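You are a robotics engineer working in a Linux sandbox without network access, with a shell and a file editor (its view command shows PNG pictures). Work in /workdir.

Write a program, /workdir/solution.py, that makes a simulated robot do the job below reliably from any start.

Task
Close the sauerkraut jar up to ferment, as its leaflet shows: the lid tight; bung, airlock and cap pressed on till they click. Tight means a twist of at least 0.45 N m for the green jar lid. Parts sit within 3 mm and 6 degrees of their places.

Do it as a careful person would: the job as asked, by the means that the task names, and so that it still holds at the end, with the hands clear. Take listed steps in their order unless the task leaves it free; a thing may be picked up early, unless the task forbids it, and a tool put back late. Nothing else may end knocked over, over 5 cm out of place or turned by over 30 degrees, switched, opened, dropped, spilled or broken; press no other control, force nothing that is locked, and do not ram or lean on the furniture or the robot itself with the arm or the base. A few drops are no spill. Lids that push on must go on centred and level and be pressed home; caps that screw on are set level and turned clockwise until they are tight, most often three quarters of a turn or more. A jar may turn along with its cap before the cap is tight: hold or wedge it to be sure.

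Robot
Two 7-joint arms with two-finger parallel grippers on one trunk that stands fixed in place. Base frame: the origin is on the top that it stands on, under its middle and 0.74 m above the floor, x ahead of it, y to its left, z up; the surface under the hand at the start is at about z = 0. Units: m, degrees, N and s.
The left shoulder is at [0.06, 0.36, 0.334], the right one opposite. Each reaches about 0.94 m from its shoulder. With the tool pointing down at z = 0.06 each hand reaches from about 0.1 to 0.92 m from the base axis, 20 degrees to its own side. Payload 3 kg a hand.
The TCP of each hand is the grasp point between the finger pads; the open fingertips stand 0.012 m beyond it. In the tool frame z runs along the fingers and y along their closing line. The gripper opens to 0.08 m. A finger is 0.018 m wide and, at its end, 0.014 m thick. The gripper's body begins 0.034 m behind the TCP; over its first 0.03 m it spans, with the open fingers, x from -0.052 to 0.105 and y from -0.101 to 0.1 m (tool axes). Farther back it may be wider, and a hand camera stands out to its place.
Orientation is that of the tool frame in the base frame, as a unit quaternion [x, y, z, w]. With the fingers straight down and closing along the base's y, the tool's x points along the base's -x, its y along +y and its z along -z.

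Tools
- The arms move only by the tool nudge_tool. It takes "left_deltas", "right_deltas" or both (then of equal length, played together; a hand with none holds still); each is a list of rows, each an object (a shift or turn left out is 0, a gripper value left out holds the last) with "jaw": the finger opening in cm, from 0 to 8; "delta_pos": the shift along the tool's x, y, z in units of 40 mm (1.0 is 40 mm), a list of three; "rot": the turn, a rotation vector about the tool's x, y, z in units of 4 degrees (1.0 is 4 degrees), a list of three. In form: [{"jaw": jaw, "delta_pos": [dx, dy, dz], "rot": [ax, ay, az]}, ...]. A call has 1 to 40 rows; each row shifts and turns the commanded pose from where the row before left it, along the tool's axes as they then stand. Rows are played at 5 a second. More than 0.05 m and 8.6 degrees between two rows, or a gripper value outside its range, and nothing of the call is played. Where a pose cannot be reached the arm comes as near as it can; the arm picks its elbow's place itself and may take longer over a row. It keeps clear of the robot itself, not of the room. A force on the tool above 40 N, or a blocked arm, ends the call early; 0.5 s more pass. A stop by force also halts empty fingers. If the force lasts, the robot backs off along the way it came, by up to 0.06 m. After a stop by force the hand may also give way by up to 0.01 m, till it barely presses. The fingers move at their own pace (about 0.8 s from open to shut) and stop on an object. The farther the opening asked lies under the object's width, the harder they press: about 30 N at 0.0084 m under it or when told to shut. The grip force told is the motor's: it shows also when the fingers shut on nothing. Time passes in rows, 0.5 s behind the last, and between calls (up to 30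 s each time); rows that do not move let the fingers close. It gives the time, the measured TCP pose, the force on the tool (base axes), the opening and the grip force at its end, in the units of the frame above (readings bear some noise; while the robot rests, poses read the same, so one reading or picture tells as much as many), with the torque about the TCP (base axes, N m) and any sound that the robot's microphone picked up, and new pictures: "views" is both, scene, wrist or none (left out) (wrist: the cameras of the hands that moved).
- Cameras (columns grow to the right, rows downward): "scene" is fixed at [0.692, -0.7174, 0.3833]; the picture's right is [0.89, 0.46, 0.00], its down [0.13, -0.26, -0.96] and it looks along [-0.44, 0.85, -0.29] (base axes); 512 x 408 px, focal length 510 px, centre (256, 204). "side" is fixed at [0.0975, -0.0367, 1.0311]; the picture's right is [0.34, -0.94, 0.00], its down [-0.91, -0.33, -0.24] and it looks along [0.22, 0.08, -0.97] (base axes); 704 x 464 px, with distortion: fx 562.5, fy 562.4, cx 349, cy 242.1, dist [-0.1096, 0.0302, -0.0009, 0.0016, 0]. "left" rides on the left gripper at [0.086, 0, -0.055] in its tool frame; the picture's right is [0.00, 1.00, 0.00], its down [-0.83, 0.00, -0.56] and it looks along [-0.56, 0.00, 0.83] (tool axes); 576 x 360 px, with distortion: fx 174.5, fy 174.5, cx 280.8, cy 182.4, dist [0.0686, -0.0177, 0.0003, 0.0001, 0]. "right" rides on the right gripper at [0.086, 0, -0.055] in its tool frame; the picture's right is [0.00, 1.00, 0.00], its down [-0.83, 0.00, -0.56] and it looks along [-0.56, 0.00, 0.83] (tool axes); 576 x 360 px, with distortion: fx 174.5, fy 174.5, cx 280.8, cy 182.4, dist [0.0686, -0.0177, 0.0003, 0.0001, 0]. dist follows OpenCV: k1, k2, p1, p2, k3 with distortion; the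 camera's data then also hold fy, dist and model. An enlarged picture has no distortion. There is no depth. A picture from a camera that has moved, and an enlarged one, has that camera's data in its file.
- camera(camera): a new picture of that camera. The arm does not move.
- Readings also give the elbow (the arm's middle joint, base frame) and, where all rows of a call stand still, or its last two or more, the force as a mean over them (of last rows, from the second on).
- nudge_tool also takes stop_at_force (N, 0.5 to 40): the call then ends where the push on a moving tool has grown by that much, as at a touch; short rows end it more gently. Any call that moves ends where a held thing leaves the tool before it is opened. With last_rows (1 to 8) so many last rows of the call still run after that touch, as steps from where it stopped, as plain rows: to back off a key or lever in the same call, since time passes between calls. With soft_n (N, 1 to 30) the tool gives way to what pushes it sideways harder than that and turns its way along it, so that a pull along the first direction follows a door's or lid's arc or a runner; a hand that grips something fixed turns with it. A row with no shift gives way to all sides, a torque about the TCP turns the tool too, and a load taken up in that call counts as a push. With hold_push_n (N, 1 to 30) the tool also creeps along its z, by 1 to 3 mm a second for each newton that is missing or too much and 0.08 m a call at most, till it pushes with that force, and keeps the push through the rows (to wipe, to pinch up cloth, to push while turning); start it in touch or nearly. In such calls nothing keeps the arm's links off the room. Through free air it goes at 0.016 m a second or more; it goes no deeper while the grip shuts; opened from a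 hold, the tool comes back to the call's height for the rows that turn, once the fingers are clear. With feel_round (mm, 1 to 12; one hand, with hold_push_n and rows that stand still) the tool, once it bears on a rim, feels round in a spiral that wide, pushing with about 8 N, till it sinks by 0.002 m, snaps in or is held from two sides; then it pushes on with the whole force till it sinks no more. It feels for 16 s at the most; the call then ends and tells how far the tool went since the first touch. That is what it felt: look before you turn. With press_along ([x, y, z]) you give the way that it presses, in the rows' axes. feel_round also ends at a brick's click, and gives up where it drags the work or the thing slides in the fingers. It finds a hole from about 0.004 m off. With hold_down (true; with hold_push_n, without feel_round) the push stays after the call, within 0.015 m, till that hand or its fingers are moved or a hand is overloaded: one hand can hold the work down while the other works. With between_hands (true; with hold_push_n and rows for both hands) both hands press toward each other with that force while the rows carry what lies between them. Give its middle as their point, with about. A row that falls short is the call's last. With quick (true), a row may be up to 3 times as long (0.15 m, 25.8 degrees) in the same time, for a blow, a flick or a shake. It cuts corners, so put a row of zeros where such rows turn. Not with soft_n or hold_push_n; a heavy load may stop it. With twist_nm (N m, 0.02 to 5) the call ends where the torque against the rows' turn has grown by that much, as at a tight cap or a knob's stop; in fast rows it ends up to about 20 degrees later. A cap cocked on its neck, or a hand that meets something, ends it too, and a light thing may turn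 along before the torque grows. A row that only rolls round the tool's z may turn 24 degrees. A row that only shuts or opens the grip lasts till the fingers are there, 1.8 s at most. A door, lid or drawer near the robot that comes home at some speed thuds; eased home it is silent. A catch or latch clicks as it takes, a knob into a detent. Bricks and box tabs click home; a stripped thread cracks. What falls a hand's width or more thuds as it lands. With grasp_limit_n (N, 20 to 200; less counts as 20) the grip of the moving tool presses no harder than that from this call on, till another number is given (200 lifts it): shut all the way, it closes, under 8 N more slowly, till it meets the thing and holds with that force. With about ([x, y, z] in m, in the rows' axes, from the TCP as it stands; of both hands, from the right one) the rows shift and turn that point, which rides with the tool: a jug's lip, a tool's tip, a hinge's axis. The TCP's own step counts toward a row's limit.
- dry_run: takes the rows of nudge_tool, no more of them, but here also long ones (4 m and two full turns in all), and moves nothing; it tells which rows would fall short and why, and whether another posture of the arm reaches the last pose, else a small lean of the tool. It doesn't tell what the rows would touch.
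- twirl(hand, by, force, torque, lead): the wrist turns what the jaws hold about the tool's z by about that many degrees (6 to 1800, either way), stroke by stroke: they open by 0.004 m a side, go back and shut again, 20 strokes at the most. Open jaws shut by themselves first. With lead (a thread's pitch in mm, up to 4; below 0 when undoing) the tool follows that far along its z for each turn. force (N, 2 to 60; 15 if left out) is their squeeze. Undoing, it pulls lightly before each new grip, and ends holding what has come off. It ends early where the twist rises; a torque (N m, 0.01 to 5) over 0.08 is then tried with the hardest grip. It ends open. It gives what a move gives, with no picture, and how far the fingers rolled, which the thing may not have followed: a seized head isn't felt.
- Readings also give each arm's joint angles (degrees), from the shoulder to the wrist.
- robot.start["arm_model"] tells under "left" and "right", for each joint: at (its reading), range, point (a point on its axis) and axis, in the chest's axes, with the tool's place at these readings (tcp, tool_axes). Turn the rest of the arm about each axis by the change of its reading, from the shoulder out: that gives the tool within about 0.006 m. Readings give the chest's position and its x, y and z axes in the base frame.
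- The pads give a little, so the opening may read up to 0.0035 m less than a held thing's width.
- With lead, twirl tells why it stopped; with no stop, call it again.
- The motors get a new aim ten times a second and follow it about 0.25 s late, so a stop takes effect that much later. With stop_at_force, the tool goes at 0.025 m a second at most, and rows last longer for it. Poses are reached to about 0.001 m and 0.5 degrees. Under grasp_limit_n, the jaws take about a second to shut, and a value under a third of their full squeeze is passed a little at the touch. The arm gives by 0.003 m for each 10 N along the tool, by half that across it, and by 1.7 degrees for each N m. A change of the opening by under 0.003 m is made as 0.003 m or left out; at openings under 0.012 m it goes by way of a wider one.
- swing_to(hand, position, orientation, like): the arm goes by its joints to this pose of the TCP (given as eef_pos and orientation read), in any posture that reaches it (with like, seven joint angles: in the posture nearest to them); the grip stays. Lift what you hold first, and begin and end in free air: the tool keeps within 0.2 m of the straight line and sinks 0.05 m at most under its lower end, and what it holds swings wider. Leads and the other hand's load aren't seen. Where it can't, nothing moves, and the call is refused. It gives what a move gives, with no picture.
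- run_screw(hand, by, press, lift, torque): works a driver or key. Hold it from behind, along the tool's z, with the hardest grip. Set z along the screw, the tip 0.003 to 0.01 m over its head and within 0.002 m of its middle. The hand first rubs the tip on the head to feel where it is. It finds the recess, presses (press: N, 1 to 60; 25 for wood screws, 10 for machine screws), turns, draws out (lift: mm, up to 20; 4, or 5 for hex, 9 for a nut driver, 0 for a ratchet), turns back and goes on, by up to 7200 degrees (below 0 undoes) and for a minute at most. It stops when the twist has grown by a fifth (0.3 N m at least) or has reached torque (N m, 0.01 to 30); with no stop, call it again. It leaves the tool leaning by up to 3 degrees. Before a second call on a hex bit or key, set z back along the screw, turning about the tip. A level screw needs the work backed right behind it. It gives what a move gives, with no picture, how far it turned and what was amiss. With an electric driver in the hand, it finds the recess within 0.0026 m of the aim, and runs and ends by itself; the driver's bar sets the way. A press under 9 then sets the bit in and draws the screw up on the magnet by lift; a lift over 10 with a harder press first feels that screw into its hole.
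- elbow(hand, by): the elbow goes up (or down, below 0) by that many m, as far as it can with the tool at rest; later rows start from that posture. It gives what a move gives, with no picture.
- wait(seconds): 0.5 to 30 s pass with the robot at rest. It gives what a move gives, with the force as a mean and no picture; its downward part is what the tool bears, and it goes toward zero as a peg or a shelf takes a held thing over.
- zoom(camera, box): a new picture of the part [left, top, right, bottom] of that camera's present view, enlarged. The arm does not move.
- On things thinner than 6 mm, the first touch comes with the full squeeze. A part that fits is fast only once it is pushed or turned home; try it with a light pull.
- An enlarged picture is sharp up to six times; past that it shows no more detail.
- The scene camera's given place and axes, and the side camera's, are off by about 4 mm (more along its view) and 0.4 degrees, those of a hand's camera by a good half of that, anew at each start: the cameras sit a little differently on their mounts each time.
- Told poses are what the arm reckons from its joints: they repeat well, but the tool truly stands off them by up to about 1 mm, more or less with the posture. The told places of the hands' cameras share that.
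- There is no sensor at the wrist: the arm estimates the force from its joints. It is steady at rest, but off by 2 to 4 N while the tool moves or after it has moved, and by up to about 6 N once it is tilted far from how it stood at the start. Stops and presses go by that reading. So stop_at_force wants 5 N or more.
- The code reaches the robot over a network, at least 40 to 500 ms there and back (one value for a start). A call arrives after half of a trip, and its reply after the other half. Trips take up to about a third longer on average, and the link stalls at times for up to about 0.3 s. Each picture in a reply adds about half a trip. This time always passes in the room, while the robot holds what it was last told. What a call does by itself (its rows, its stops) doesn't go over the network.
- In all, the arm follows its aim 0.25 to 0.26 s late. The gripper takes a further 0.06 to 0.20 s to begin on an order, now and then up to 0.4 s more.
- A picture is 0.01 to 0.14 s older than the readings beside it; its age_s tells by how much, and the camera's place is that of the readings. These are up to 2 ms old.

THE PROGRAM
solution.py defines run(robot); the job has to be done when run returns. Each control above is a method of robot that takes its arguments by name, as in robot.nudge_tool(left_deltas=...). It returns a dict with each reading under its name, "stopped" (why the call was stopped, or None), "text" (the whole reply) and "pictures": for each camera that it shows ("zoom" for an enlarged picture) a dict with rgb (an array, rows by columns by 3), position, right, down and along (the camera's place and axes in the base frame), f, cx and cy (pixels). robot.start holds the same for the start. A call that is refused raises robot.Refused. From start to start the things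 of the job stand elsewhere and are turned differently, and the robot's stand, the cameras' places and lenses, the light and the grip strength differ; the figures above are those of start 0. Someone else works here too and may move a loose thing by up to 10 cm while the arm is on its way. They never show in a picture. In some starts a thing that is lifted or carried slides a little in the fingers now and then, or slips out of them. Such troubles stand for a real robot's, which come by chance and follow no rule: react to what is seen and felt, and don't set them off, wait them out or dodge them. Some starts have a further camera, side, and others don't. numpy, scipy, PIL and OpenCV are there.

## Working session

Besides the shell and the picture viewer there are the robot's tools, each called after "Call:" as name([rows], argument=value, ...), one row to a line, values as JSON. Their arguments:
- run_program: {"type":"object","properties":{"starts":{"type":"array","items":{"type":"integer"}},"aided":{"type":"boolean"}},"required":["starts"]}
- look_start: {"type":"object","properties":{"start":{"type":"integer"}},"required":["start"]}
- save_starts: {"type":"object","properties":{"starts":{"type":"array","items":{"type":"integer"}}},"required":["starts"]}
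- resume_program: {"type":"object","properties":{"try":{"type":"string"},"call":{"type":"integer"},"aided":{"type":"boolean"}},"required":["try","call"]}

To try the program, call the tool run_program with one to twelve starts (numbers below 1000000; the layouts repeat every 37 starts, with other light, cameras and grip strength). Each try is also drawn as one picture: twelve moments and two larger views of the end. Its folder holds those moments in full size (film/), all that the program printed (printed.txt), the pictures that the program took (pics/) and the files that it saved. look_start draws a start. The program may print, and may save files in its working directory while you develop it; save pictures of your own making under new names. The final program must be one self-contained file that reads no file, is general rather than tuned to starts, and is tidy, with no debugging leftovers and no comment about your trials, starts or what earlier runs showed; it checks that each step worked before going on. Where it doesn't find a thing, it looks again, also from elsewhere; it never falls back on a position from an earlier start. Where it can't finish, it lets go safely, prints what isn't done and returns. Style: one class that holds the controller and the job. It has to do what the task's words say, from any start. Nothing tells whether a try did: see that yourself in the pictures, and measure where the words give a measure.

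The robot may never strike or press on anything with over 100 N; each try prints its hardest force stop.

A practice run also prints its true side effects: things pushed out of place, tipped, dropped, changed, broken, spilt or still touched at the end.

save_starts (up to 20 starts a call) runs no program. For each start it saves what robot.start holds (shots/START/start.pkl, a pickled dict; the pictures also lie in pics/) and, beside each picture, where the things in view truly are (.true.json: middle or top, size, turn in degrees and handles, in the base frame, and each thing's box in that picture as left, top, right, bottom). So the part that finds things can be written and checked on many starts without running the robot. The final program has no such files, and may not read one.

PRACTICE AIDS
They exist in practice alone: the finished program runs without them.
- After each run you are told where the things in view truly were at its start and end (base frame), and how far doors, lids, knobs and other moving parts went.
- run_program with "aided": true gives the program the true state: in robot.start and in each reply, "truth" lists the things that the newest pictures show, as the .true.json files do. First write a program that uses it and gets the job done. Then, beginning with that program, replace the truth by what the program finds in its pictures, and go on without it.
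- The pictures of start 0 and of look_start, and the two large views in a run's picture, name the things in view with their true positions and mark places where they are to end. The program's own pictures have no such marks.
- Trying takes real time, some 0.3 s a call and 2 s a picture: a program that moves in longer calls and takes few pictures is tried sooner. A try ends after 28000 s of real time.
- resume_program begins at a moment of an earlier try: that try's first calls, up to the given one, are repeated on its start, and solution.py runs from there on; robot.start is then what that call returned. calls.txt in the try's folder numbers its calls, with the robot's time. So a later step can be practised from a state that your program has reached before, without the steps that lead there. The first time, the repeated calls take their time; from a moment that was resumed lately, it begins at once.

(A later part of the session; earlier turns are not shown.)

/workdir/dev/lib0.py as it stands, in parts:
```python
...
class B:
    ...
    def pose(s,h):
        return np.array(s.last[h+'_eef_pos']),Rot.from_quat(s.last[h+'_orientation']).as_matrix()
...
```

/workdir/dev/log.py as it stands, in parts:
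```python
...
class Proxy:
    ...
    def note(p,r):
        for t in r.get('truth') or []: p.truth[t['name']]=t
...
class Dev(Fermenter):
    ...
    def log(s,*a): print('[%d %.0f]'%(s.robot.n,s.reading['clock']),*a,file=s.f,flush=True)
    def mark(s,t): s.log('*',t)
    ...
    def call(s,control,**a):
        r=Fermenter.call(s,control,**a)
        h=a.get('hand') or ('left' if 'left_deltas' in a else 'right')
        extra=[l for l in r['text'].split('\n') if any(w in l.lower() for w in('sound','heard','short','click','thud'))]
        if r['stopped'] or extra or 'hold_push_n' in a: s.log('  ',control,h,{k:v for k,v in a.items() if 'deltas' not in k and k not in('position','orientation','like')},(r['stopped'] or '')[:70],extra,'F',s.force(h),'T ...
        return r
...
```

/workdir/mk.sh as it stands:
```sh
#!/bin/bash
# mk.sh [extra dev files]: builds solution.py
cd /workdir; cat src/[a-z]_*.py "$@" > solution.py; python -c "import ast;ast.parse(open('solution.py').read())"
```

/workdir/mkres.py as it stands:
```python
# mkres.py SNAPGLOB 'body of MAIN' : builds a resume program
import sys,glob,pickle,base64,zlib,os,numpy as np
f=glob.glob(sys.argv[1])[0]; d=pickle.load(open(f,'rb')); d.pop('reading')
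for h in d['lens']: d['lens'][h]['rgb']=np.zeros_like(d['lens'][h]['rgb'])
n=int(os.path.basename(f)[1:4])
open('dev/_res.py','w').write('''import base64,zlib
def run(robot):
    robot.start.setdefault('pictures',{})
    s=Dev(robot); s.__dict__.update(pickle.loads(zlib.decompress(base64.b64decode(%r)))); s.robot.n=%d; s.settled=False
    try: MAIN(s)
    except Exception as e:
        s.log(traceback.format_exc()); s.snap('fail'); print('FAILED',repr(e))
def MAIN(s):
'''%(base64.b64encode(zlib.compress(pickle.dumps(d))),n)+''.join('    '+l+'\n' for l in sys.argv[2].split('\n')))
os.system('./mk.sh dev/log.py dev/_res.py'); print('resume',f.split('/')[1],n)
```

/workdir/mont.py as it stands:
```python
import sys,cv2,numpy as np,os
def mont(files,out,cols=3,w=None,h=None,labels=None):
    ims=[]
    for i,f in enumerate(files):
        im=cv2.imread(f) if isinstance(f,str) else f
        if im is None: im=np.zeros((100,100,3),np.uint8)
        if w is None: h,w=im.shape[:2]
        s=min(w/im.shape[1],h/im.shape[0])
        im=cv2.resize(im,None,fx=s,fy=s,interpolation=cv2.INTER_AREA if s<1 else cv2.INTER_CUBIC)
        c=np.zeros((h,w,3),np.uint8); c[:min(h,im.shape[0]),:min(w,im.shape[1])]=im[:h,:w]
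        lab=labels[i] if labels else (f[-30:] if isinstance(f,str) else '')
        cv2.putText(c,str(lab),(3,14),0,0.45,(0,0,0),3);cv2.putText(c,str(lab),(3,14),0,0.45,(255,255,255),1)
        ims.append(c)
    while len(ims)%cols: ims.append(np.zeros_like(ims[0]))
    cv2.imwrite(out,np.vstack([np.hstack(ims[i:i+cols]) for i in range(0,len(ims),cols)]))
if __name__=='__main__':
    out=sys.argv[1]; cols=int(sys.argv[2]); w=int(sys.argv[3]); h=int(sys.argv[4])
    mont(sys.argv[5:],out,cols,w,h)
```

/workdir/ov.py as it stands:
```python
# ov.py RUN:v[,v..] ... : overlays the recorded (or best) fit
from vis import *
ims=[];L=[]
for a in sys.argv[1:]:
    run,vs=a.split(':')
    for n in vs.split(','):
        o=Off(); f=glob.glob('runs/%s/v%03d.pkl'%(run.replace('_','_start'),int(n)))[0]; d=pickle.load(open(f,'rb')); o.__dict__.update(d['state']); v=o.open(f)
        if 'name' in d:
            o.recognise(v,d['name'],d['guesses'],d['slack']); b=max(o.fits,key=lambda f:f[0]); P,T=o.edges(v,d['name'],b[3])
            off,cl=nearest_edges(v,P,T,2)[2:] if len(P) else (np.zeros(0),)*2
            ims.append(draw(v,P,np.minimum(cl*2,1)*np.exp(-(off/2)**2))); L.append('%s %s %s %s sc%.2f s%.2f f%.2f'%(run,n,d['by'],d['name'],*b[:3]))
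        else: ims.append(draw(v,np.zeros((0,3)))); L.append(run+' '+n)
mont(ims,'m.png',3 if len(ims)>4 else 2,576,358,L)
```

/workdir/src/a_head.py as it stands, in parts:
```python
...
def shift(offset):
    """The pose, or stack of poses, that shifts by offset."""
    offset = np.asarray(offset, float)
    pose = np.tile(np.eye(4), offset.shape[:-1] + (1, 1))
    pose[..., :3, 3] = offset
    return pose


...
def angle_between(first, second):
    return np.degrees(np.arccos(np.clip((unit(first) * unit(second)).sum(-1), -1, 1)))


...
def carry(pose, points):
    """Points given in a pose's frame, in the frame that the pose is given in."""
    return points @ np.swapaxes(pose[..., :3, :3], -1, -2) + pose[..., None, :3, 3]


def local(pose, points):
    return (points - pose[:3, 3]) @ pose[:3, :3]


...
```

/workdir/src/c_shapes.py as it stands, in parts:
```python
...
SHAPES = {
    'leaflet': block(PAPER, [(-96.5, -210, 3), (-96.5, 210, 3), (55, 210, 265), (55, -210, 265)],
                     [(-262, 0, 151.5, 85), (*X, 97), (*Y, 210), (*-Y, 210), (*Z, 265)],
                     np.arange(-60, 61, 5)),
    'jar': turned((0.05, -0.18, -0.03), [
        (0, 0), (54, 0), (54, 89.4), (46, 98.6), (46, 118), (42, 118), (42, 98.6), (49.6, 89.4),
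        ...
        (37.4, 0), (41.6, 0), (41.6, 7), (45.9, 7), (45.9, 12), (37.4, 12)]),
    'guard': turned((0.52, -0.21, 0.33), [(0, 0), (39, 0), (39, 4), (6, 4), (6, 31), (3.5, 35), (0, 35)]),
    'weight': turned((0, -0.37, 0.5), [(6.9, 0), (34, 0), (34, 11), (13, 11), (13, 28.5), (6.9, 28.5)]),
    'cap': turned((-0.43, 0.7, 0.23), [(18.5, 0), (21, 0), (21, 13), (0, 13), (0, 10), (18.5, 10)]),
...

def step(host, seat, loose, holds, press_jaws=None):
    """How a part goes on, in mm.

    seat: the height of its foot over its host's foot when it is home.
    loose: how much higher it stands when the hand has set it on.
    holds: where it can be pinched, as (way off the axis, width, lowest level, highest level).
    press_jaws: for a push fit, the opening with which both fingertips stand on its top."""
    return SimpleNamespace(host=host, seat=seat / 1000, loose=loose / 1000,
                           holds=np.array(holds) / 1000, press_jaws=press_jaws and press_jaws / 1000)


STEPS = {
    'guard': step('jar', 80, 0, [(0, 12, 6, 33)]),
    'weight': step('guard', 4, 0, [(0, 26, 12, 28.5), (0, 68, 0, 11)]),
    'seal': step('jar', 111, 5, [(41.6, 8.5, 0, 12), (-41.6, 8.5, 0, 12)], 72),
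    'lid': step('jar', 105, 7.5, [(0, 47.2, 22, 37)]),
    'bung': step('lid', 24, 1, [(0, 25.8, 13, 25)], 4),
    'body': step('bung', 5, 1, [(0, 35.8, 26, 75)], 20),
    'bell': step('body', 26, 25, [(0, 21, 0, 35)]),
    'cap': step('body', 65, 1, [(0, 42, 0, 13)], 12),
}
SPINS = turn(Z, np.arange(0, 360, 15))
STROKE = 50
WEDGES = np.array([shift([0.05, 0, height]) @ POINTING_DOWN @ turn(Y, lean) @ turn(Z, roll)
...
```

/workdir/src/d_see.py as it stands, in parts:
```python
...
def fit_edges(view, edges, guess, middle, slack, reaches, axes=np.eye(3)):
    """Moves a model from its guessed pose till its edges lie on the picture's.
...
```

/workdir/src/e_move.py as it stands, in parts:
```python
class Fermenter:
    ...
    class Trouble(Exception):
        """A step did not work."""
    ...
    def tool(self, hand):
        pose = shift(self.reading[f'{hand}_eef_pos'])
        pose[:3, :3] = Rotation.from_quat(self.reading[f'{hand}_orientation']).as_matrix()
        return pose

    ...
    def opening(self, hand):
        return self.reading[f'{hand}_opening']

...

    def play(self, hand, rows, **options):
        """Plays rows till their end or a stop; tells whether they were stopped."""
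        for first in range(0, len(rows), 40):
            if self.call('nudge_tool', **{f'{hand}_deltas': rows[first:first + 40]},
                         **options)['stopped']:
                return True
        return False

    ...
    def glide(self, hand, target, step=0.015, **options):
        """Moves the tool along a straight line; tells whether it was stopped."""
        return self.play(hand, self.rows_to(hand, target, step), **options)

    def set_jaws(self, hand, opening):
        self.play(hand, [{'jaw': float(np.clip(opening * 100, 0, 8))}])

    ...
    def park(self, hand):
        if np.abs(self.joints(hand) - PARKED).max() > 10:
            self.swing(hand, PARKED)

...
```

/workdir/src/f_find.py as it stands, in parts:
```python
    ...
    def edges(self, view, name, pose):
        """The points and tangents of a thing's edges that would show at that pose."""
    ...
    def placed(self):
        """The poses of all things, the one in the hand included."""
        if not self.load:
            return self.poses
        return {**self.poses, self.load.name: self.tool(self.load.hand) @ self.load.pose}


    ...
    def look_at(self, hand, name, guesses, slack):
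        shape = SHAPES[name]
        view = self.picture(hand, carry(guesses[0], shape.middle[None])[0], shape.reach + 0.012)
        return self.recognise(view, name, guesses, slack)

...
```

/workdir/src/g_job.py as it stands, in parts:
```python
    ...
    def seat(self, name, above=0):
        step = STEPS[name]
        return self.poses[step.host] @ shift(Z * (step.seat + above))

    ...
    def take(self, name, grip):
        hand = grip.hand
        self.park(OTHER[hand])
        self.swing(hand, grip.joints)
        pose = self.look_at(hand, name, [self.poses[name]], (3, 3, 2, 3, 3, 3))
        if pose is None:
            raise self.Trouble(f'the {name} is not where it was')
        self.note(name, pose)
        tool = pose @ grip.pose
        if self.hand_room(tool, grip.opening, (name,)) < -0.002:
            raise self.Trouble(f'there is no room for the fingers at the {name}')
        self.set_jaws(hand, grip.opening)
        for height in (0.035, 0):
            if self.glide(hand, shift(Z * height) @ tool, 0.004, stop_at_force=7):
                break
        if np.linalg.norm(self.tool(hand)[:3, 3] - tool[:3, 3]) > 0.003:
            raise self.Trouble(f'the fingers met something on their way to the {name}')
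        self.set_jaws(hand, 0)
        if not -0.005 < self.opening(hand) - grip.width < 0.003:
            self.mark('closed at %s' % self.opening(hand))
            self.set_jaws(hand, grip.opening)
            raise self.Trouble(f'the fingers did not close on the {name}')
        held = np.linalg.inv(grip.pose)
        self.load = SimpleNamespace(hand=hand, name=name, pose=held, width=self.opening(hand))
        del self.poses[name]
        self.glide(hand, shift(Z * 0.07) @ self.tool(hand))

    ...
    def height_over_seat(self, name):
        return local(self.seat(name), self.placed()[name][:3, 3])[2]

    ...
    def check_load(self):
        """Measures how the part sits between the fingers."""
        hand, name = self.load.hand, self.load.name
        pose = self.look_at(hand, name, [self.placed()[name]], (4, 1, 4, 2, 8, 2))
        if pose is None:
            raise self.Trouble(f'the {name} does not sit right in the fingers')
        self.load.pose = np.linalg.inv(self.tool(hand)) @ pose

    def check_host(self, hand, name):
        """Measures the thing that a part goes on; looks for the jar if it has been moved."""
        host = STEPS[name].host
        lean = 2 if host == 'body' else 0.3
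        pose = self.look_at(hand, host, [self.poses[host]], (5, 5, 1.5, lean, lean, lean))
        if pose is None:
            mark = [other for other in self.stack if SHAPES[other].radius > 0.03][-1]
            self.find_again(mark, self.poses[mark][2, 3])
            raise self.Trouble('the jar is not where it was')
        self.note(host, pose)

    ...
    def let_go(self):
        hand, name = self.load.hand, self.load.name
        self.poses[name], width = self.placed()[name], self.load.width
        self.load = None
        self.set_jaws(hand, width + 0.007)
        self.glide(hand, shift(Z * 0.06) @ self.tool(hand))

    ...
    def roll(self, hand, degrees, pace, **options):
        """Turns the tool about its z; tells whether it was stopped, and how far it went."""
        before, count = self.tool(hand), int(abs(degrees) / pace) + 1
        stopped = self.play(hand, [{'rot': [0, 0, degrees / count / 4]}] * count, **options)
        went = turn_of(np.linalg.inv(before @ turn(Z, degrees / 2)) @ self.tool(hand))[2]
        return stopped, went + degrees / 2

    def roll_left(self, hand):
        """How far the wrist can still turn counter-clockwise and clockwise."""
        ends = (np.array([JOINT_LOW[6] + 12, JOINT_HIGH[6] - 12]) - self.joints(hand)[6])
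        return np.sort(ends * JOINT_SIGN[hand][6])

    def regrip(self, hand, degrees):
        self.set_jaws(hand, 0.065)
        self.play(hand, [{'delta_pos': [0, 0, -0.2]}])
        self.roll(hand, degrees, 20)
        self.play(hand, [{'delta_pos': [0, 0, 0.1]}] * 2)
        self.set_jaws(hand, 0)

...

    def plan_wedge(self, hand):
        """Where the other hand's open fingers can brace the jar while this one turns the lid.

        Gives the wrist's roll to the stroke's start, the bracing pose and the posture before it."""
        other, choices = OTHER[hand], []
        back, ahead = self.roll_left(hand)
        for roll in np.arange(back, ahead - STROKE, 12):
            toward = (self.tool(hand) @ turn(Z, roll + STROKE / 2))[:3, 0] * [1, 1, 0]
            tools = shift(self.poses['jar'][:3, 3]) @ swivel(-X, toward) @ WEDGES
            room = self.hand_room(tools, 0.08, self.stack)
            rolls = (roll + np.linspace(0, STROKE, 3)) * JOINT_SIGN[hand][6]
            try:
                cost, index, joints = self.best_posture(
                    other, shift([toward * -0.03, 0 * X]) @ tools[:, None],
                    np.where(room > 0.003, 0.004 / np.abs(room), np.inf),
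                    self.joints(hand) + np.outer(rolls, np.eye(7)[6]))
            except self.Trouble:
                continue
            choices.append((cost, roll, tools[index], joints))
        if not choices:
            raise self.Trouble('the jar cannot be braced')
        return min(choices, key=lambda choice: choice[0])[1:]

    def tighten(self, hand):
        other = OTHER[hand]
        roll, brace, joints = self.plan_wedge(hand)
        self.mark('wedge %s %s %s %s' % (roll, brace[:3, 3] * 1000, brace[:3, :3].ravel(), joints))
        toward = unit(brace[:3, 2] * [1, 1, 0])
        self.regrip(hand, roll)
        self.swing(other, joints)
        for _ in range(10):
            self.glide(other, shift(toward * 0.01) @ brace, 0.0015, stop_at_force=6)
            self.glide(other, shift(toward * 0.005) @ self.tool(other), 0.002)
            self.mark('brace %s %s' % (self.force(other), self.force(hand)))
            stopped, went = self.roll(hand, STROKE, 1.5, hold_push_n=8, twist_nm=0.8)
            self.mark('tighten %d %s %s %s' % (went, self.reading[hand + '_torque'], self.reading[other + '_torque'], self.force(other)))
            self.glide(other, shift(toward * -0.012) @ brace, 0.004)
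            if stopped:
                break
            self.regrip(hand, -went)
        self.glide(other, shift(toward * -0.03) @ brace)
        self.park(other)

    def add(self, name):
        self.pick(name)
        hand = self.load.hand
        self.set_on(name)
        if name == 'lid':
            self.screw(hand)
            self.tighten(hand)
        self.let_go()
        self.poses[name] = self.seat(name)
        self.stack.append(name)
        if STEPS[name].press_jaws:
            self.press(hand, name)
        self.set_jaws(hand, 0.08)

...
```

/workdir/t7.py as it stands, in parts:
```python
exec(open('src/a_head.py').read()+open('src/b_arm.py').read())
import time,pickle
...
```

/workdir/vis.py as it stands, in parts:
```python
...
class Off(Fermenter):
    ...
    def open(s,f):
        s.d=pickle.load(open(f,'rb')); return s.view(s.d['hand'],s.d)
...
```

```bash
cd /workdir; cut -c1-230 runs/022_start15/log.txt | sed 's/nudge_tool//; s/.press_along[^]]*]//'
```

```text
[140 458]     right {'stop_at_force': 6} stopped in row 24 (right hand): the force on the tool changed by as mu [] F [ 0.9 -1.3  0.8] T [0.16, 0.01, -0.09] at [394.5 -19.6  74.4]
[141 460]     left {'hold_push_n': 14}  [] F [-4.4  5.4 14.6] T [-0.05, 0.28, -0.09] at [352.8   8.6 139.6]
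[142 462]     right {'hold_push_n': 14, }  [] F [11.3 -9.5  1.1] T [0.18, -0.05, 0.03] at [394.3 -19.6  74.6]
[142 462] lid hand [-4.3  5.5 14.1] [352.8   8.6 139.6]
[143 462] w14 jar -32.0 [0.352, 0.009, 0.059] 0 lid -67.0 [0.352, 0.009, 0.123] rel 325.0
[147 468] cmd 1.5 went 0.92 [0.49, 0.45, 0.36, 0.34] [-0.17, -0.17, -0.24, -0.24] [-4.7  5.4 14.3] [ 10.4 -10.1   1.4]
[151 473] cmd 3.0 went 2.30 [0.45, 0.35, 0.34, 0.31] [-0.3, -0.35, -0.36, -0.35] [-4.5  4.6 14.3] [  9.8 -10.2   1.5]
[155 478] cmd 4.5 went 3.68 [0.51, 0.53, 0.46, 0.49] [-0.34, -0.34, -0.43, -0.39] [-3.8  4.5 13.5] [  9.4 -10.2   1.8]
[159 483] cmd 6.0 went 5.08 [0.72, 0.5, 0.44, 0.48] [-0.49, -0.47, -0.52, -0.44] [-4.3  5.3 14.6] [ 9.  -9.9  1.7]
[163 488] cmd 7.5 went 6.81 [0.62, 0.41, 0.43, 0.4] [-0.52, -0.49, -0.48, -0.51] [-2.6  7.3 14.3] [  8.5 -10.1   1.9]
[167 494] cmd 9.0 went 8.07 [0.66, 0.53, 0.55, 0.39] [-0.57, -0.56, -0.55, -0.57] [-0.3  6.1 13.6] [  7.7 -10.2   2.1]
[171 499] cmd 7.5 went 7.38 [-0.06, -0.13, -0.11, 0.16] [-0.15, -0.22, -0.19, 0.08] [-1.8  8.  14.4] [10.3 -7.1  0.6]
[175 504] cmd 6.0 went 6.81 [-0.63, -0.42, -0.66, -0.36] [0.11, 0.2, 0.06, 0.19] [-4.3  6.8 14.7] [ 9.7 -6.5  0.4]
[176 504]    jar -31.0 [0.35, 0.01, 0.059] 0 lid -67.0 [0.35, 0.01, 0.123] rel 324.0
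[177 507]     right {'hold_push_n': 20, }  [] F [ 16.6 -10.7  -0.8] T [0.28, 0.04, 0.27] at [391.9 -17.8  74.6]
[177 507] lid hand [-6.8  7.9 17. ] [352.9   9.3 139.4]
[178 507] w20 jar -31.0 [0.35, 0.01, 0.059] 0 lid -67.0 [0.35, 0.01, 0.123] rel 324.0
[182 512] cmd 1.5 went 0.70 [0.45, 0.22, 0.05, 0.36] [0.04, -0.07, -0.21, 0.08] [-6.2 10.2 15.7] [ 15.3 -11.2  -0.9]
[186 518] cmd 3.0 went 1.17 [0.54, 0.47, 0.44, 0.41] [-0.32, -0.39, -0.42, -0.43] [-7.  10.6 16.2] [ 13.1 -13.1  -0.1]
[190 523] cmd 4.5 went 2.79 [0.88, 0.79, 0.56, 0.56] [-0.42, -0.37, -0.48, -0.48] [-6.1 10.1 15.7] [ 12.8 -13.   -0.2]
[194 528] cmd 6.0 went 4.88 [0.43, 0.4, 0.35, 0.13] [-0.55, -0.48, -0.31, -0.46] [-5.2  9.5 15.7] [ 12.5 -12.6  -0.1]
[198 533] cmd 7.5 went 6.05 [0.35, 0.37, 0.48, 0.3] [-0.6, -0.51, -0.36, -0.49] [-3.9  9.3 15.7] [ 12.  -12.5  -0.1]
[202 538] cmd 9.0 went 7.22 [0.94, 0.86, 0.68, 0.73] [-0.5, -0.57, -0.59, -0.61] [-6.6 10.3 15.9] [ 11.6 -12.1  -0.1]
[206 543] cmd 7.5 went 6.86 [-0.12, 0.3, -0.1, 0.31] [-0.41, -0.05, -0.38, 0.06] [-7.3 11.  16.6] [13.3 -9.4 -0.9]
[210 548] cmd 6.0 went 6.05 [-0.65, -0.18, -0.6, -0.12] [0.23, 0.37, 0.12, 0.39] [-7.2  8.7 15.5] [14.  -8.2 -0.8]
[211 548]    jar -32.0 [0.348, 0.011, 0.059] 0 lid -68.0 [0.348, 0.011, 0.123] rel 324.0
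[212 551]     right {'hold_push_n': 26, }  [] F [ 20.8 -15.4  -3.1] T [0.08, 0.21, 0.41] at [389.  -16.7  74.6]
[212 551] lid hand [-9.8 10.5 17.1] [351.    9.8 139.2]
[213 551] w26 jar -32.0 [0.347, 0.011, 0.059] 0 lid -68.0 [0.347, 0.011, 0.123] rel 324.0
[217 557] cmd 1.5 went 0.58 [0.17, 0.26, 0.25, -0.2] [0.14, 0.07, 0.04, -0.31] [-13.4  13.2  19.2] [ 16.9 -17.3  -1.6]
[221 562] cmd 3.0 went 1.42 [0.75, 0.41, 0.63, 0.57] [-0.25, -0.47, -0.22, -0.18] [-12.2  14.3  19. ] [ 17.6 -15.4  -2.7]
[225 567] cmd 4.5 went 2.34 [0.97, 0.84, 0.48, 0.8] [-0.67, -0.62, -0.79, -0.46] [-12.3  14.7  18.9] [ 17.2 -14.8  -2.6]
[229 573] cmd 6.0 went 3.75 [1.11, 0.76, 0.98, 0.55] [-0.82, -0.79, -0.62, -0.75] [-11.7  16.5  19.6] [ 16.1 -15.9  -1.1]
[233 578] cmd 7.5 went 5.28 [1.03, 0.7, 0.98, 0.46] [-0.66, -0.75, -0.54, -0.72] [-11.3  15.9  19.6] [ 16.1 -15.3  -1.4]
[237 583] cmd 9.0 went 6.92 [1.21, 0.77, 1.01, 0.44] [-0.69, -0.77, -0.59, -0.71] [-10.5  14.9  19.3] [ 15.6 -15.   -1.4]
[241 588] cmd 7.5 went 6.34 [-0.03, -0.06, 0.3, -0.1] [-0.27, -0.34, -0.09, -0.33] [-14.1  16.9  21.2] [ 15.1 -15.   -0.8]
[245 593] cmd 6.0 went 5.50 [-0.59, -0.59, -0.13, -0.48] [0.12, 0.06, 0.31, -0.08] [-15.6  16.3  20.7] [ 14.3 -15.4   0.5]
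[246 593]    jar -35.0 [0.346, 0.013, 0.059] 0 lid -71.0 [0.346, 0.013, 0.124] rel 324.0
```

```bash
cd /workdir; python - <<'E'
import re
p='src/g_job.py'; s=open(p).read()
a=s.index("    def regrip(self"); b=s.index("    def plan_wedge")
s=s[:a]+'''    def push(self, hand, newtons, **options):
        return self.play(hand, [{}] * 6, hold_push_n=newtons, **options)

    def regrip(self, hand, degrees):
        """Lets the lid go, turns the wrist and takes the lid again."""
        self.push(hand, 1)
        self.set_jaws(hand, 0.065)
        self.play(hand, [{'delta_pos': [0, 0, -0.2]}])
        self.roll(hand, degrees, 20)
        self.play(hand, [{'delta_pos': [0, 0, 0.1]}] * 2)
        self.set_jaws(hand, 0)

    def screw(self, hand):
        """Turns the lid down its thread till it is about to meet the seal."""
        left = THREAD
        while left > 5:
            stroke = min(self.roll_left(hand)[1], left)
            stopped, went = self.roll(hand, stroke, 8, hold_push_n=8, twist_nm=0.6)
            left -= went
            self.mark('screw %d %.1f' % (left, 1000 * self.height_over_seat('lid')))
            if stopped:
                break
            if left > 5:
                self.regrip(hand, max(self.roll_left(hand)[0], -left - 10))
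        if self.height_over_seat('lid') > 0.003:
            raise self.Trouble('the lid does not go down its thread')

'''+s[b:]
a=s.index("        for _ in range(10):\n            self.glide(other"); b=s.index("    def add(self")
s=s[:a]+'''        along, tight = (toward @ brace[:3, :3]).tolist(), False
        for force in (20, 20, 23, 26, 26):
            self.push(hand, 14)
            self.glide(other, shift(toward * 0.02) @ brace, 0.002, stop_at_force=6)
            self.push(other, force, press_along=along)
            _, went = self.roll(hand, STROKE, 0.95, hold_push_n=14, twist_nm=0.9)
            tight = 'torque' in (self.reading['stopped'] or '') or self.twist(hand) > 0.75
            self.mark('tighten %d %s %s %s' % (went, self.reading[hand + '_torque'], self.reading[other + '_torque'], self.force(other)))
            self.glide(other, shift(toward * -0.025) @ self.tool(other), 0.005)
            if tight:
                break
            self.regrip(hand, -went)
        self.push(hand, 1)
        self.park(other)
        if not tight:
            raise self.Trouble('the lid does not get tight')

'''+s[b:]
s=s.replace('''        self.set_jaws(hand, 0)
        if not -0.005 < self.opening(hand) - grip.width < 0.003:
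            self.mark('closed at %s' % self.opening(hand))
''','''        self.set_jaws(hand, grip.width - STEPS[name].squeeze)
        self.mark('closed at %s %s' % (self.opening(hand), self.reading[f'{hand}_grip_force']))
        if abs(self.opening(hand) - grip.width + 0.002) > 0.005 or self.reading[f'{hand}_grip_force'] < 5:
''')
s=s.replace('''        self.let_go()
        self.poses[name] = self.seat(name)
''','''        self.let_go()
        if name == 'lid':
            move = shift((self.poses[name] - self.seat(name))[:3, 3] * [1, 1, 0])
            self.note('jar', move @ self.poses['jar'])
        self.poses[name] = self.seat(name)
''')
open(p,'w').write(s)
p='src/e_move.py'; s=open(p).read()
s=s.replace('''    def play(self''','''    def twist(self, hand):
        return self.reading[f'{hand}_torque'][2]

    def play(self''')
open(p,'w').write(s)
p='src/c_shapes.py'; s=open(p).read()
s=s.replace("STROKE = 50","THREAD, STROKE = 530, 36")
s=s.replace("def step(host, seat, loose, holds, press_jaws=None):","def step(host, seat, loose, holds, squeeze, press_jaws=None):")
s=s.replace("holds=np.array(holds) / 1000,","holds=np.array(holds) / 1000, squeeze=squeeze / 1000,")
s=s.replace("33)]),","33)], 10),").replace("0, 11)]),","0, 11)], 12),").replace("0, 12)], 72)","0, 12)], 10, 72)").replace("22, 37)]),","22, 37)], 12),")
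s=s.replace("25)], 4)","25)], 5, 4)").replace("75)], 20)","75)], 4, 20)").replace("0, 35)]),\n    'cap'","0, 35)], 4),\n    'cap'").replace("13)], 12)","13)], 4, 12)")
open(p,'w').write(s)
p='dev/log.py'; s=open(p).read()
s=s.replace("""extra=[l for l in r['text'].split('\\n') if any(w in l.lower() for w in('sound','heard','short','click','thud'))]""",
"""extra=[l[:260] for l in r['text'].split('\\n') if l.strip() and not l.startswith(('clock','left_','right_','chest','left joints','right joints','stopped'))]""")
open(p,'w').write(s)
E
grep -n "step(" src/c_shapes.py; python mkres.py 'runs/017_start15/s253*' "s.note('jar',shift([0.001,0.004,0])@s.poses['jar'])
for n in list(STEPS)[4:]: s.add(n)
s.park('right')"
```

```text
92:def step(host, seat, loose, holds, squeeze, press_jaws=None):
104:    'guard': step('jar', 80, 0, [(0, 12, 6, 33)], 10),
105:    'weight': step('guard', 4, 0, [(0, 26, 12, 28.5), (0, 68, 0, 11)], 12),
106:    'seal': step('jar', 111, 5, [(41.6, 8.5, 0, 12), (-41.6, 8.5, 0, 12)], 10, 72),
107:    'lid': step('jar', 105, 7.5, [(0, 47.2, 22, 37)], 12),
108:    'bung': step('lid', 24, 1, [(0, 25.8, 13, 25)], 5, 4),
109:    'body': step('bung', 5, 1, [(0, 35.8, 26, 75)], 4, 20),
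110:    'bell': step('body', 26, 25, [(0, 21, 0, 35)], 4),
111:    'cap': step('body', 65, 1, [(0, 42, 0, 13)], 4, 12),
resume 017_start15 253
```

Call:
resume_program(try="017_start15", call=253, aided=true)

```text
start 15: the program ran to its end; ended at 571 s after 17 calls; force stops 0; side effects: kraut bung is still touched; picture: runs/023_start15/film.png
truly, at the start (base frame, m): sauerkraut jar middle [0.347, 0.014, 0.059], turned 92.0 degrees; cabbage guard middle [0.255, 0.278, 0.027], turned 151.0 degrees; stoneware weight middle [0.305, 0.163, 0.024], turned -90.0 degrees; jar seal middle [0.46, 0.302, 0.015], turned 85.0 degrees; airlock bell middle [0.306, -0.098, 0.018], turned -109.0 degrees; green jar lid middle [0.43, 0.165, 0.028], turned -90.0 degrees; rubber bung middle [0.375, -0.195, 0.022], turned 24.0 degrees; airlock body middle [0.427, -0.078, 0.018], turned -151.0 degrees; airlock cap middle [0.291, -0.218, 0.016], turned -12.0 degrees; fermenting jar leaflet middle [0.625, 0.052, 0.133], turned -90.0 degrees; airlock board middle [0.363, -0.213, 0.017], turned -77.0 degrees; jar parts board middle [0.37, 0.225, 0.005], turned -90.0 degrees
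truly, at the end (base frame, m): sauerkraut jar middle [0.348, 0.017, 0.059], turned -16.0 degrees; cabbage guard middle [0.347, 0.022, 0.097], turned 14.0 degrees; stoneware weight middle [0.348, 0.022, 0.098], turned -177.0 degrees; jar seal middle [0.347, 0.017, 0.117], turned -85.0 degrees; airlock bell middle [0.306, -0.098, 0.018], turned -109.0 degrees; green jar lid middle [0.348, 0.017, 0.123], turned -35.0 degrees; rubber bung middle [0.349, 0.017, 0.183], turned 112.0 degrees; airlock body middle [0.427, -0.078, 0.018], turned -151.0 degrees; airlock cap middle [0.291, -0.218, 0.016], turned -12.0 degrees; jar parts board middle [0.37, 0.225, 0.005], turned -90.0 degrees; fermenting jar leaflet middle [0.625, 0.052, 0.133], turned -90.0 degrees; airlock board middle [0.363, -0.213, 0.017], turned -77.0 degrees
FAILED Trouble('the bung does not sit right in the fingers')
```

```bash
cd /workdir; cat > lg <<'E'
#!/bin/bash
# lg [run prefix] : prints a log compactly
d=$(ls -d /workdir/runs/${1:-}* | tail -1); echo $d; grep -v ' search ' $d/log.txt | sed 's/nudge_tool//; s/.press_along[^]]*]//; s/ hand): the force on the tool changed.*mu[ch ]* / F /; s/(left\|(right//; s/ \[\] / /' | cut -c1-${2:-250}
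E
chmod +x lg; ./lg
```

```text
/workdir/runs/023_start15
[253 539] === add bung
[258 548] v0 inspect bung OK sc 1.71 sup 0.90 fill 0.68 at [ 374.8 -195.    22.6] tilt 0.3 err [-0.2 -0.   0.6] 0 0.9s
[258 548] take bung right tcp [-0. -0. 26.] tilt 0 open 0.0378 [ 29.   -2.2  -1.3 164.3   0.4  17.7  34. ]
[261 555] v1 take bung OK sc 1.48 sup 0.85 fill 0.55 at [ 375.2 -194.9   22. ] tilt 0.3 err [0.2 0.1 0. ] 0 0.1s
[265 564] * closed at 0.0218 6.2
[266 565] held 0.0218 6.1
[270 571] v2 check_load bung NO sc 0.55 sup 0.54 fill 0.47 at [348.7  18.5 181.9] tilt 0.4 err [-0.3  1.5 -1.1] 0 0.1s
[270 571] Traceback (most recent call last):
  File "solution.py", line 1285, in run
    try: MAIN(s)
         ~~~~^^^
  File "solution.py", line 1290, in MAIN
    for n in list(STEPS)[4:]: s.add(n)
                              ~~~~~^^^
  File "solution.py", line 1274, in add
    s.snap('add_'+name); s.log('=== add',name); Fermenter.add(s,name)
                                                ~~~~~~~~~~~~~^^^^^^^^
  File "solution.py", line 1203, in add
    self.set_on(name)
    ~~~~~~~~~~~^^^^^^
  File "solution.py", line 1082, in set_on
    self.check_load()
    ~~~~~~~~~~~~~~~^^
  File "solution.py", line 1271, in check_load
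    old=s.load.pose; Fermenter.check_load(s); m=SHAPES[s.load.name].middle[None]
                     ~~~~~~~~~~~~~~~~~~~~^^^
  File "solution.py", line 1064, in check_load
    raise self.Trouble(f'the {name} does not sit right in the fingers')
<run_path>.Fermenter.Trouble: the bung does not sit right in the fingers
```

```bash
cd /workdir; python ov.py 023_15:1,2; python - <<'E'
import pickle,cv2,numpy as np
a=[pickle.load(open('runs/023_start15/v%03d.pkl'%i,'rb'))['rgb'] for i in (1,2)]
m=cv2.imread('m.png'); b=np.hstack([cv2.resize(x[:,:,::-1],(576,358)) for x in a]); cv2.imwrite('m.png',np.vstack([m[:,:1152],b]))
E
```

```text
(no output)
```

View /workdir/m.png

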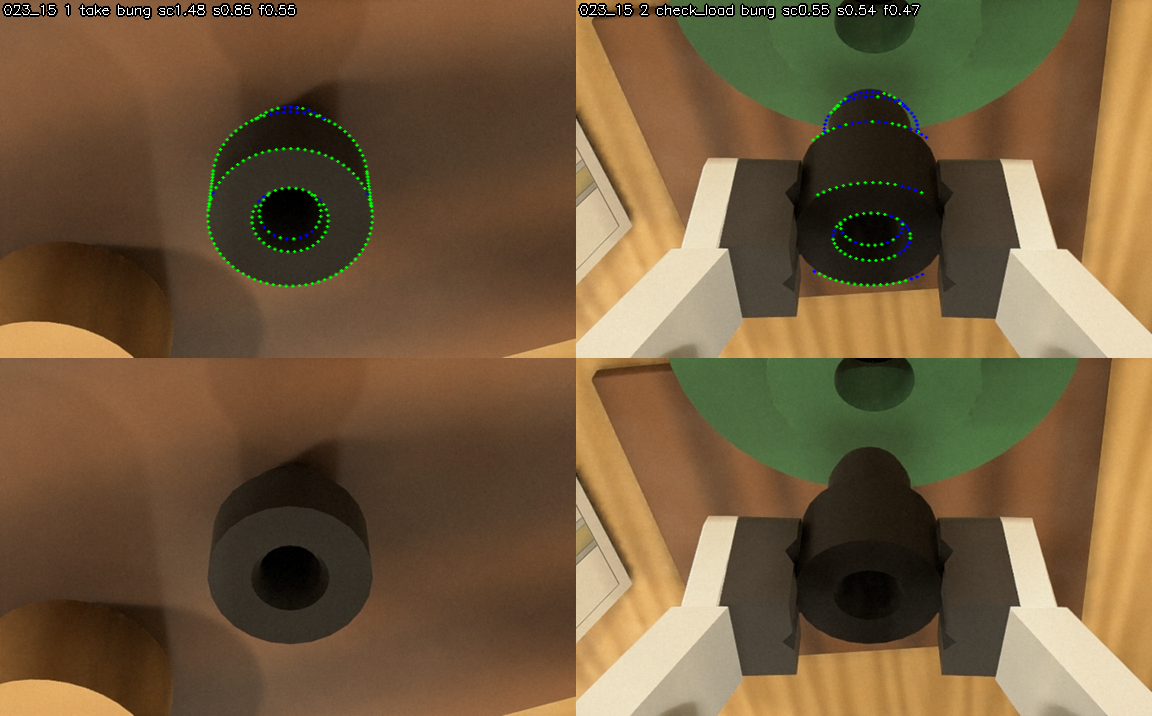

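```bash
cd /workdir; python - <<'E'
p='src/a_head.py'; s=open(p).read()
s=s.replace("    return (points - pose[:3, 3]) @ pose[:3, :3]","    return (points - pose[:3, 3]) @ np.linalg.inv(pose[:3, :3]).T")
open(p,'w').write(s)
E
cat > t17.py <<'E'
from vis import *
o=Off(); d=pickle.load(open('runs/023_start15/v002.pkl','rb')); o.__dict__.update(d['state']); v=o.open('runs/023_start15/v002.pkl')
T=d['tool']; L=o.load.pose; m=SHAPES['bung'].middle[None]; c=carry(L,m)[0]; print(c*1000,d['opening'])
for sy in (0.82,0.85,0.88):
  for sx in (1,1.04,1.08,1.12,1.17):
    for sz in (1,1.04,1.08):
        S=shift(c)@np.diag([sx,sy,sz,1])@shift(-c)
        p,sup=fit_edges(v,lambda p:o.edges(v,'bung',p),T@S@L,m[0],np.array([.004,.001,.004,2,8,2]),(10,6,3),T[:3,:3])
        print(sx,sy,sz,'%.2f'%sup.mean(),(local(T,carry(p,m)[0])-c)*1000,angle_between(p[:3,2],Z).round(1))
E
python t17.py | sort -k4 -r | head -14
```

```text
1 0.88 1.04 0.81 [-2.05  0.16  2.39] 1.0
1.04 0.88 1 0.81 [-1.45  0.16  1.71] 0.9
1 0.85 1 0.80 [0.2  0.14 0.46] 0.5
1.04 0.88 1.04 0.80 [-3.08  0.15  3.21] 0.5
1.08 0.88 1 0.80 [-2.41  0.15  2.45] 1.7
1 0.88 1.08 0.79 [-3.52  0.16  3.75] 1.8
1.12 0.88 1 0.79 [-3.28  0.14  3.12] 2.5
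1 0.88 1 0.79 [-0.4   0.17  0.9 ] 0.3
1.08 0.88 1.04 0.78 [-3.94  0.14  3.89] 1.0
1.04 0.85 1 0.78 [-0.74  0.13  1.2 ] 1.0
1 0.85 1.04 0.77 [-1.23  0.14  1.82] 1.0
1.04 0.88 1.08 0.76 [-4.35  0.16  4.45] 0.9
1.17 0.88 1 0.75 [-4.15  0.12  3.83] 3.6
1.12 0.88 1.04 0.74 [-4.61  0.13  4.47] 1.9
```

```bash
cd /workdir; python - <<'E'
p='src/g_job.py'; s=open(p).read()
a=s.index("        pose = self.look_at(hand, name, [self.placed()[name]], (4, 1"); b=s.index("    def check_host")
s=s[:a]+'''        tool = self.tool(hand)
        squash = self.opening(hand) / 2 / SHAPES[name].radius if name == 'bung' else 1
        guess = tool @ np.diag([1, squash, 1, 1]) @ self.load.pose
        pose = self.look_at(hand, name, [guess], (3, 1, 4, 2, 8, 2))
        if pose is None:
            raise self.Trouble(f'the {name} does not sit right in the fingers')
        self.load.pose = np.linalg.inv(tool) @ pose @ np.linalg.inv(guess) @ tool @ self.load.pose

'''+s[b:]
open(p,'w').write(s)
E
python mkres.py 'runs/017_start15/s253*' "s.note('jar',shift([0.001,0.004,0])@s.poses['jar'])
for n in list(STEPS)[4:]: s.add(n)
s.park('right')"
```

```text
resume 017_start15 253
```

Call:
resume_program(try="017_start15", call=253, aided=true)

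```text
start 15: the program ran to its end; ended at 662 s after 66 calls; force stops 0; side effects: none; picture: runs/024_start15/film.png
truly, at the start (base frame, m): sauerkraut jar middle [0.347, 0.014, 0.059], turned 92.0 degrees; cabbage guard middle [0.255, 0.278, 0.027], turned 151.0 degrees; stoneware weight middle [0.305, 0.163, 0.024], turned -90.0 degrees; jar seal middle [0.46, 0.302, 0.015], turned 85.0 degrees; airlock bell middle [0.306, -0.098, 0.018], turned -109.0 degrees; green jar lid middle [0.43, 0.165, 0.028], turned -90.0 degrees; rubber bung middle [0.375, -0.195, 0.022], turned 24.0 degrees; airlock body middle [0.427, -0.078, 0.018], turned -151.0 degrees; airlock cap middle [0.291, -0.218, 0.016], turned -12.0 degrees; fermenting jar leaflet middle [0.625, 0.052, 0.133], turned -90.0 degrees; airlock board middle [0.363, -0.213, 0.017], turned -77.0 degrees; jar parts board middle [0.37, 0.225, 0.005], turned -90.0 degrees
truly, at the end (base frame, m): sauerkraut jar middle [0.348, 0.017, 0.059], turned -16.0 degrees; cabbage guard middle [0.347, 0.022, 0.097], turned 14.0 degrees; stoneware weight middle [0.348, 0.022, 0.098], turned -177.0 degrees; airlock bell middle [0.306, -0.098, 0.018], turned -109.0 degrees; green jar lid middle [0.348, 0.017, 0.123], turned -35.0 degrees; rubber bung middle [0.348, 0.017, 0.141], turned 83.0 degrees; airlock body middle [0.348, 0.017, 0.172], turned 177.0 degrees; airlock cap middle [0.291, -0.218, 0.016], turned -12.0 degrees; airlock board middle [0.363, -0.213, 0.017], turned -77.0 degrees; fermenting jar leaflet middle [0.625, 0.052, 0.133], turned -90.0 degrees; jar parts board middle [0.37, 0.225, 0.005], turned -90.0 degrees
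FAILED TypeError('Value after * must be an iterable, not numpy.float64')
```

```bash
cd /workdir; ./lg
```

```text
/workdir/runs/024_start15
[253 539] === add bung
[258 549] v0 inspect bung OK sc 1.71 sup 0.88 fill 0.71 at [ 374.5 -194.9   22.6] tilt 0.3 err [-0.5  0.1  0.6] 0 0.9s
[258 549] take bung right tcp [-0. -0. 26.] tilt 0 open 0.0378 [ 14.5  -2.3  13.7 164.3   2.5  17.7  -8. ]
[261 555] v1 take bung OK sc 1.72 sup 0.87 fill 0.74 at [ 374.8 -195.1   22.5] tilt 0.5 err [-0.2 -0.1  0.5] 0 0.1s
[265 563] * closed at 0.0218 6.3
[266 565] held 0.0218 7.0
[269 569] v2 check_load bung OK sc 1.38 sup 0.80 fill 0.84 at [349.   16.5 183.1] tilt 0.3 err [-0.  -0.5  0.1] 0 0.1s
[269 569]   in hand moved [0.5 0.1 0.8] [ 0.1  0.  -0. ]
[270 569] v3 check_host lid OK sc 1.54 sup 0.85 fill 0.75 at [347.8  16.4 123.9] tilt 0.1 err [-0.2 -0.6  0.9] 0 0.1s
[273 576]     right {'stop_at_force': 6} stopped in row 7  F F [ 0.6 -0.1  0.5] T [0.05, 0.05, 0.17] at [348.2  17.  166.2]
[273 576] * set on 10.0
[278 587]     right {'stop_at_force': 6} stopped in row 15  F F [ 1.   0.3 -0.4] T [-0.07, 0.12, 0.07] at [348.1  16.9 176.5]
[279 590]     right {'hold_push_n': 12}  F [-3.4 -2.6 11.5] T [-0.12, 0.09, 0.12] at [348.2  16.9 171.6]
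[279 590] * press 12: 5.2
[280 592]     right {'hold_push_n': 20}  ['heard: snap'] F [-3.3 -4.2 17.4] T [-0.26, 0.33, 0.18] at [348.3  16.8 166.4]
[280 592] * press 20: 0.0
[281 595]     right {'hold_push_n': 27}  F [-5.8 -7.4 27.1] T [-0.28, 0.35, 0.17] at [348.3  16.9 166.3]
[281 595] * press 27: -0.1
[283 598] === add body
[287 603] v4 inspect body OK sc 1.21 sup 0.75 fill 0.80 at [426.5 -78.1  18.4] tilt 88.6 err [-0.5 -0.1  0.4] 90 0.8s
[287 603] take body right tcp [ 0.   0.  28.5] tilt 75 open 0.047799999999999995 [ 39.1  14.5  -1.2 141.8 -28.2  28.7 -56. ]
[290 608] v5 take body OK sc 1.21 sup 0.73 fill 0.82 at [426.5 -78.6  18.9] tilt 89.8 err [-0.5 -0.6  0.9] 90 0.1s
[294 617] * closed at 0.035 18.7
[295 619] held 0.035 18.6
[300 626] v6 check_load body OK sc 0.72 sup 0.64 fill 0.85 at [347.9  16.5 222. ] tilt 0.8 err [ 0.9 -0.5 -0. ] 1 0.1s
[300 626]   in hand moved [-1.   0.4 -0.6] [-0.   0.9  0.1]
[301 626] v7 check_host bung OK sc 0.32 sup 0.99 fill -0.02 at [348.3  16.3 141.5] tilt 0.1 err [ 0.3 -0.7  0.5] 0 0.1s
[304 633]     right {'stop_at_force': 6} stopped in row 13  F F [ 2.3 -2.9  1.8] T [-0.08, -0.04, -0.15] at [348.3  16.4 169.7]
[304 633] * set on 8.4
[311 648]     right {'hold_push_n': 12}  F [-1.5 -1.5 13.4] T [0.07, 0.11, 0.06] at [348.7  17.  222.2]
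[311 648] * press 12: 1.2
[312 651]     right {'hold_push_n': 20}  F [-2.7 -3.  20.3] T [0.0, 0.21, 0.06] at [349.   17.1 222.1]
[312 651] * press 20: 1.1
[313 653]     right {'hold_push_n': 27}  ['heard: snap'] F [-4.9 -3.6 25.7] T [-0.2, 0.25, 0.14] at [348.9  17.  221.2]
[313 653] * press 27: 0.2
[315 656] === add bell
[319 661] Traceback (most recent call last):
  File "solution.py", line 1288, in run
    try: MAIN(s)
         ~~~~^^^
  File "solution.py", line 1293, in MAIN
    for n in list(STEPS)[4:]: s.add(n)
                              ~~~~~^^^
  File "solution.py", line 1277, in add
    s.snap('add_'+name); s.log('=== add',name); Fermenter.add(s,name)
                                                ~~~~~~~~~~~~~^^^^^^^^
  File "solution.py", line 1204, in add
    self.pick(name)
    ~~~~~~~~~^^^^^^
  File "solution.py", line 1032, in pick
    self.inspect(name)
    ~~~~~~~~~~~~^^^^^^
  File "solution.py", line 943, in inspect
    pose = self.look_at(hand, name, [pose] + self.resting_poses(name, middle, level),
                        (6, 6, 6, 12, 12, 12))
  File "solution.py", line 840, in look_at
    return self.recognise(view, name, guesses, slack)
           ~~~~~~~~~~~~~~^^^^^^^^^^^^^^^^^^^^^^^^^^^^
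  File "solution.py", line 1263, in recognise
    t0=time.process_time(); p=Fermenter.recognise(s,view,name,guesses,slack)
                              ~~~~~~~~~~~~~~~~~~~^^^^^^^^^^^^^^^^^^^^^^^^^^^
  File "solution.py", line 813, in recognise
    area = max(silhouette(view, shape, guesses[0]).sum(), 50)
               ~~~~~~~~~~^^^^^^^^^^^^^^^^^^^^^^^^^
  File "solution.py", line 376, in silhouette
    mesh = project(view, carry(pose, ring(*shape.coloured.T, 20)))[0]
                                     ~~~~^^^^^^^^^^^^^^^^^^^^^^^
TypeError: Value after * must be an iterable, not numpy.float64
```

```bash
cd /workdir; sed -i "s/(8.5, 33)\], 10),/(8.5, 33)]),/" src/c_shapes.py; sed -n 64,112p src/c_shapes.py; python mkres.py 'runs/024_start15/s*add_bell.pkl' "for n in list(STEPS)[6:]: s.add(n)
s.park('right')"
```

```text
SHAPES = {
    'leaflet': block(PAPER, [(-96.5, -210, 3), (-96.5, 210, 3), (55, 210, 265), (55, -210, 265)],
                     [(-262, 0, 151.5, 85), (*X, 97), (*Y, 210), (*-Y, 210), (*Z, 265)],
                     np.arange(-60, 61, 5)),
    'jar': turned((0.05, -0.18, -0.03), [
        (0, 0), (54, 0), (54, 89.4), (46, 98.6), (46, 118), (42, 118), (42, 98.6), (49.6, 89.4),
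        (49.6, 79.5), (0, 79.5)], [(0, 56), (49.6, 56), (49.6, 79.5), (0, 79.5)]),
    'lid': turned((-0.3, -0.52, 0.08), [
        (47.5, 0), (50.4, 0), (50.4, 21.9), (23.6, 21.9), (23.6, 37), (8.8, 37), (8.8, 18), (47.5, 18)]),
    'seal': turned((-0.1, 0.43, -0.19), [
        (37.4, 0), (41.6, 0), (41.6, 7), (45.9, 7), (45.9, 12), (37.4, 12)]),
    'guard': turned((0.52, -0.21, 0.33), [(0, 0), (39, 0), (39, 4), (6, 4), (6, 31), (3.5, 35), (0, 35)]),
    'weight': turned((0, -0.37, 0.5), [(6.9, 0), (34, 0), (34, 11), (13, 11), (13, 28.5), (6.9, 28.5)]),
    'cap': turned((-0.43, 0.7, 0.23), [(18.5, 0), (21, 0), (21, 13), (0, 13), (0, 10), (18.5, 10)]),
    'bell': turned((-0.1, -0.05, -0.59), [(8.5, 0), (10.5, 0), (10.5, 35), (0, 35), (0, 33), (8.5, 33)]),
    'bung': turned((-0.98, -0.15, 0.32), [
        (4.9, 0), (7.2, 0), (8.6, 2.7), (8.6, 13), (12.9, 13), (12.9, 25), (6, 25), (4.9, 23)]),
    'body': turned((0.22, -0.25, 0.4), [
        (0, 0), (3, 0), (4.3, 2), (4.3, 20), (11, 20), (17.9, 24.8), (17.9, 75), (16, 75), (16, 26),
        (0, 26)]),
    'large board': board(125),
    'small board': board(80),
    'stand': turned(WOOD, [(4.8, 0), (20, 0), (20, 24), (4.8, 24)]),
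}


def step(host, seat, loose, holds, squeeze, press_jaws=None):
    """How a part goes on, in mm.

    seat: the height of its foot over its host's foot when it is home.
    loose: how much higher it stands when the hand has set it on.
    holds: where it can be pinched, as (way off the axis, width, lowest level, highest level).
    press_jaws: for a push fit, the opening with which both fingertips stand on its top."""
    return SimpleNamespace(host=host, seat=seat / 1000, loose=loose / 1000,
                           holds=np.array(holds) / 1000, squeeze=squeeze / 1000, press_jaws=press_jaws and press_jaws / 1000)


STEPS = {
    'guard': step('jar', 80, 0, [(0, 12, 6, 33)], 10),
    'weight': step('guard', 4, 0, [(0, 26, 12, 28.5), (0, 68, 0, 11)], 12),
    'seal': step('jar', 111, 5, [(41.6, 8.5, 0, 12), (-41.6, 8.5, 0, 12)], 10, 72),
    'lid': step('jar', 105, 7.5, [(0, 47.2, 22, 37)], 12),
    'bung': step('lid', 24, 1, [(0, 25.8, 13, 25)], 5, 4),
    'body': step('bung', 5, 1, [(0, 35.8, 26, 75)], 4, 20),
    'bell': step('body', 26, 25, [(0, 21, 0, 35)], 4),
    'cap': step('body', 65, 1, [(0, 42, 0, 13)], 4, 12),
}
resume 024_start15 315
```

Call:
resume_program(try="024_start15", call=315, aided=true)

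```text
start 15: the program ran to its end; ended at 759 s after 55 calls; force stops 0; side effects: none; picture: runs/025_start15/film.png
truly, at the start (base frame, m): sauerkraut jar middle [0.347, 0.014, 0.059], turned 92.0 degrees; cabbage guard middle [0.255, 0.278, 0.027], turned 151.0 degrees; stoneware weight middle [0.305, 0.163, 0.024], turned -90.0 degrees; jar seal middle [0.46, 0.302, 0.015], turned 85.0 degrees; airlock bell middle [0.306, -0.098, 0.018], turned -109.0 degrees; green jar lid middle [0.43, 0.165, 0.028], turned -90.0 degrees; rubber bung middle [0.375, -0.195, 0.022], turned 24.0 degrees; airlock body middle [0.427, -0.078, 0.018], turned -151.0 degrees; airlock cap middle [0.291, -0.218, 0.016], turned -12.0 degrees; fermenting jar leaflet middle [0.625, 0.052, 0.133], turned -90.0 degrees; airlock board middle [0.363, -0.213, 0.017], turned -77.0 degrees; jar parts board middle [0.37, 0.225, 0.005], turned -90.0 degrees
truly, at the end (base frame, m): sauerkraut jar middle [0.348, 0.017, 0.059], turned -16.0 degrees; cabbage guard middle [0.347, 0.023, 0.097], turned 14.0 degrees; stoneware weight middle [0.348, 0.022, 0.098], turned -177.0 degrees; airlock bell middle [0.348, 0.018, 0.182], turned -110.0 degrees; green jar lid middle [0.348, 0.017, 0.123], turned -35.0 degrees; rubber bung middle [0.348, 0.017, 0.141], turned 83.0 degrees; airlock body middle [0.348, 0.017, 0.172], turned 177.0 degrees; airlock cap middle [0.348, 0.017, 0.207], turned -30.0 degrees
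```

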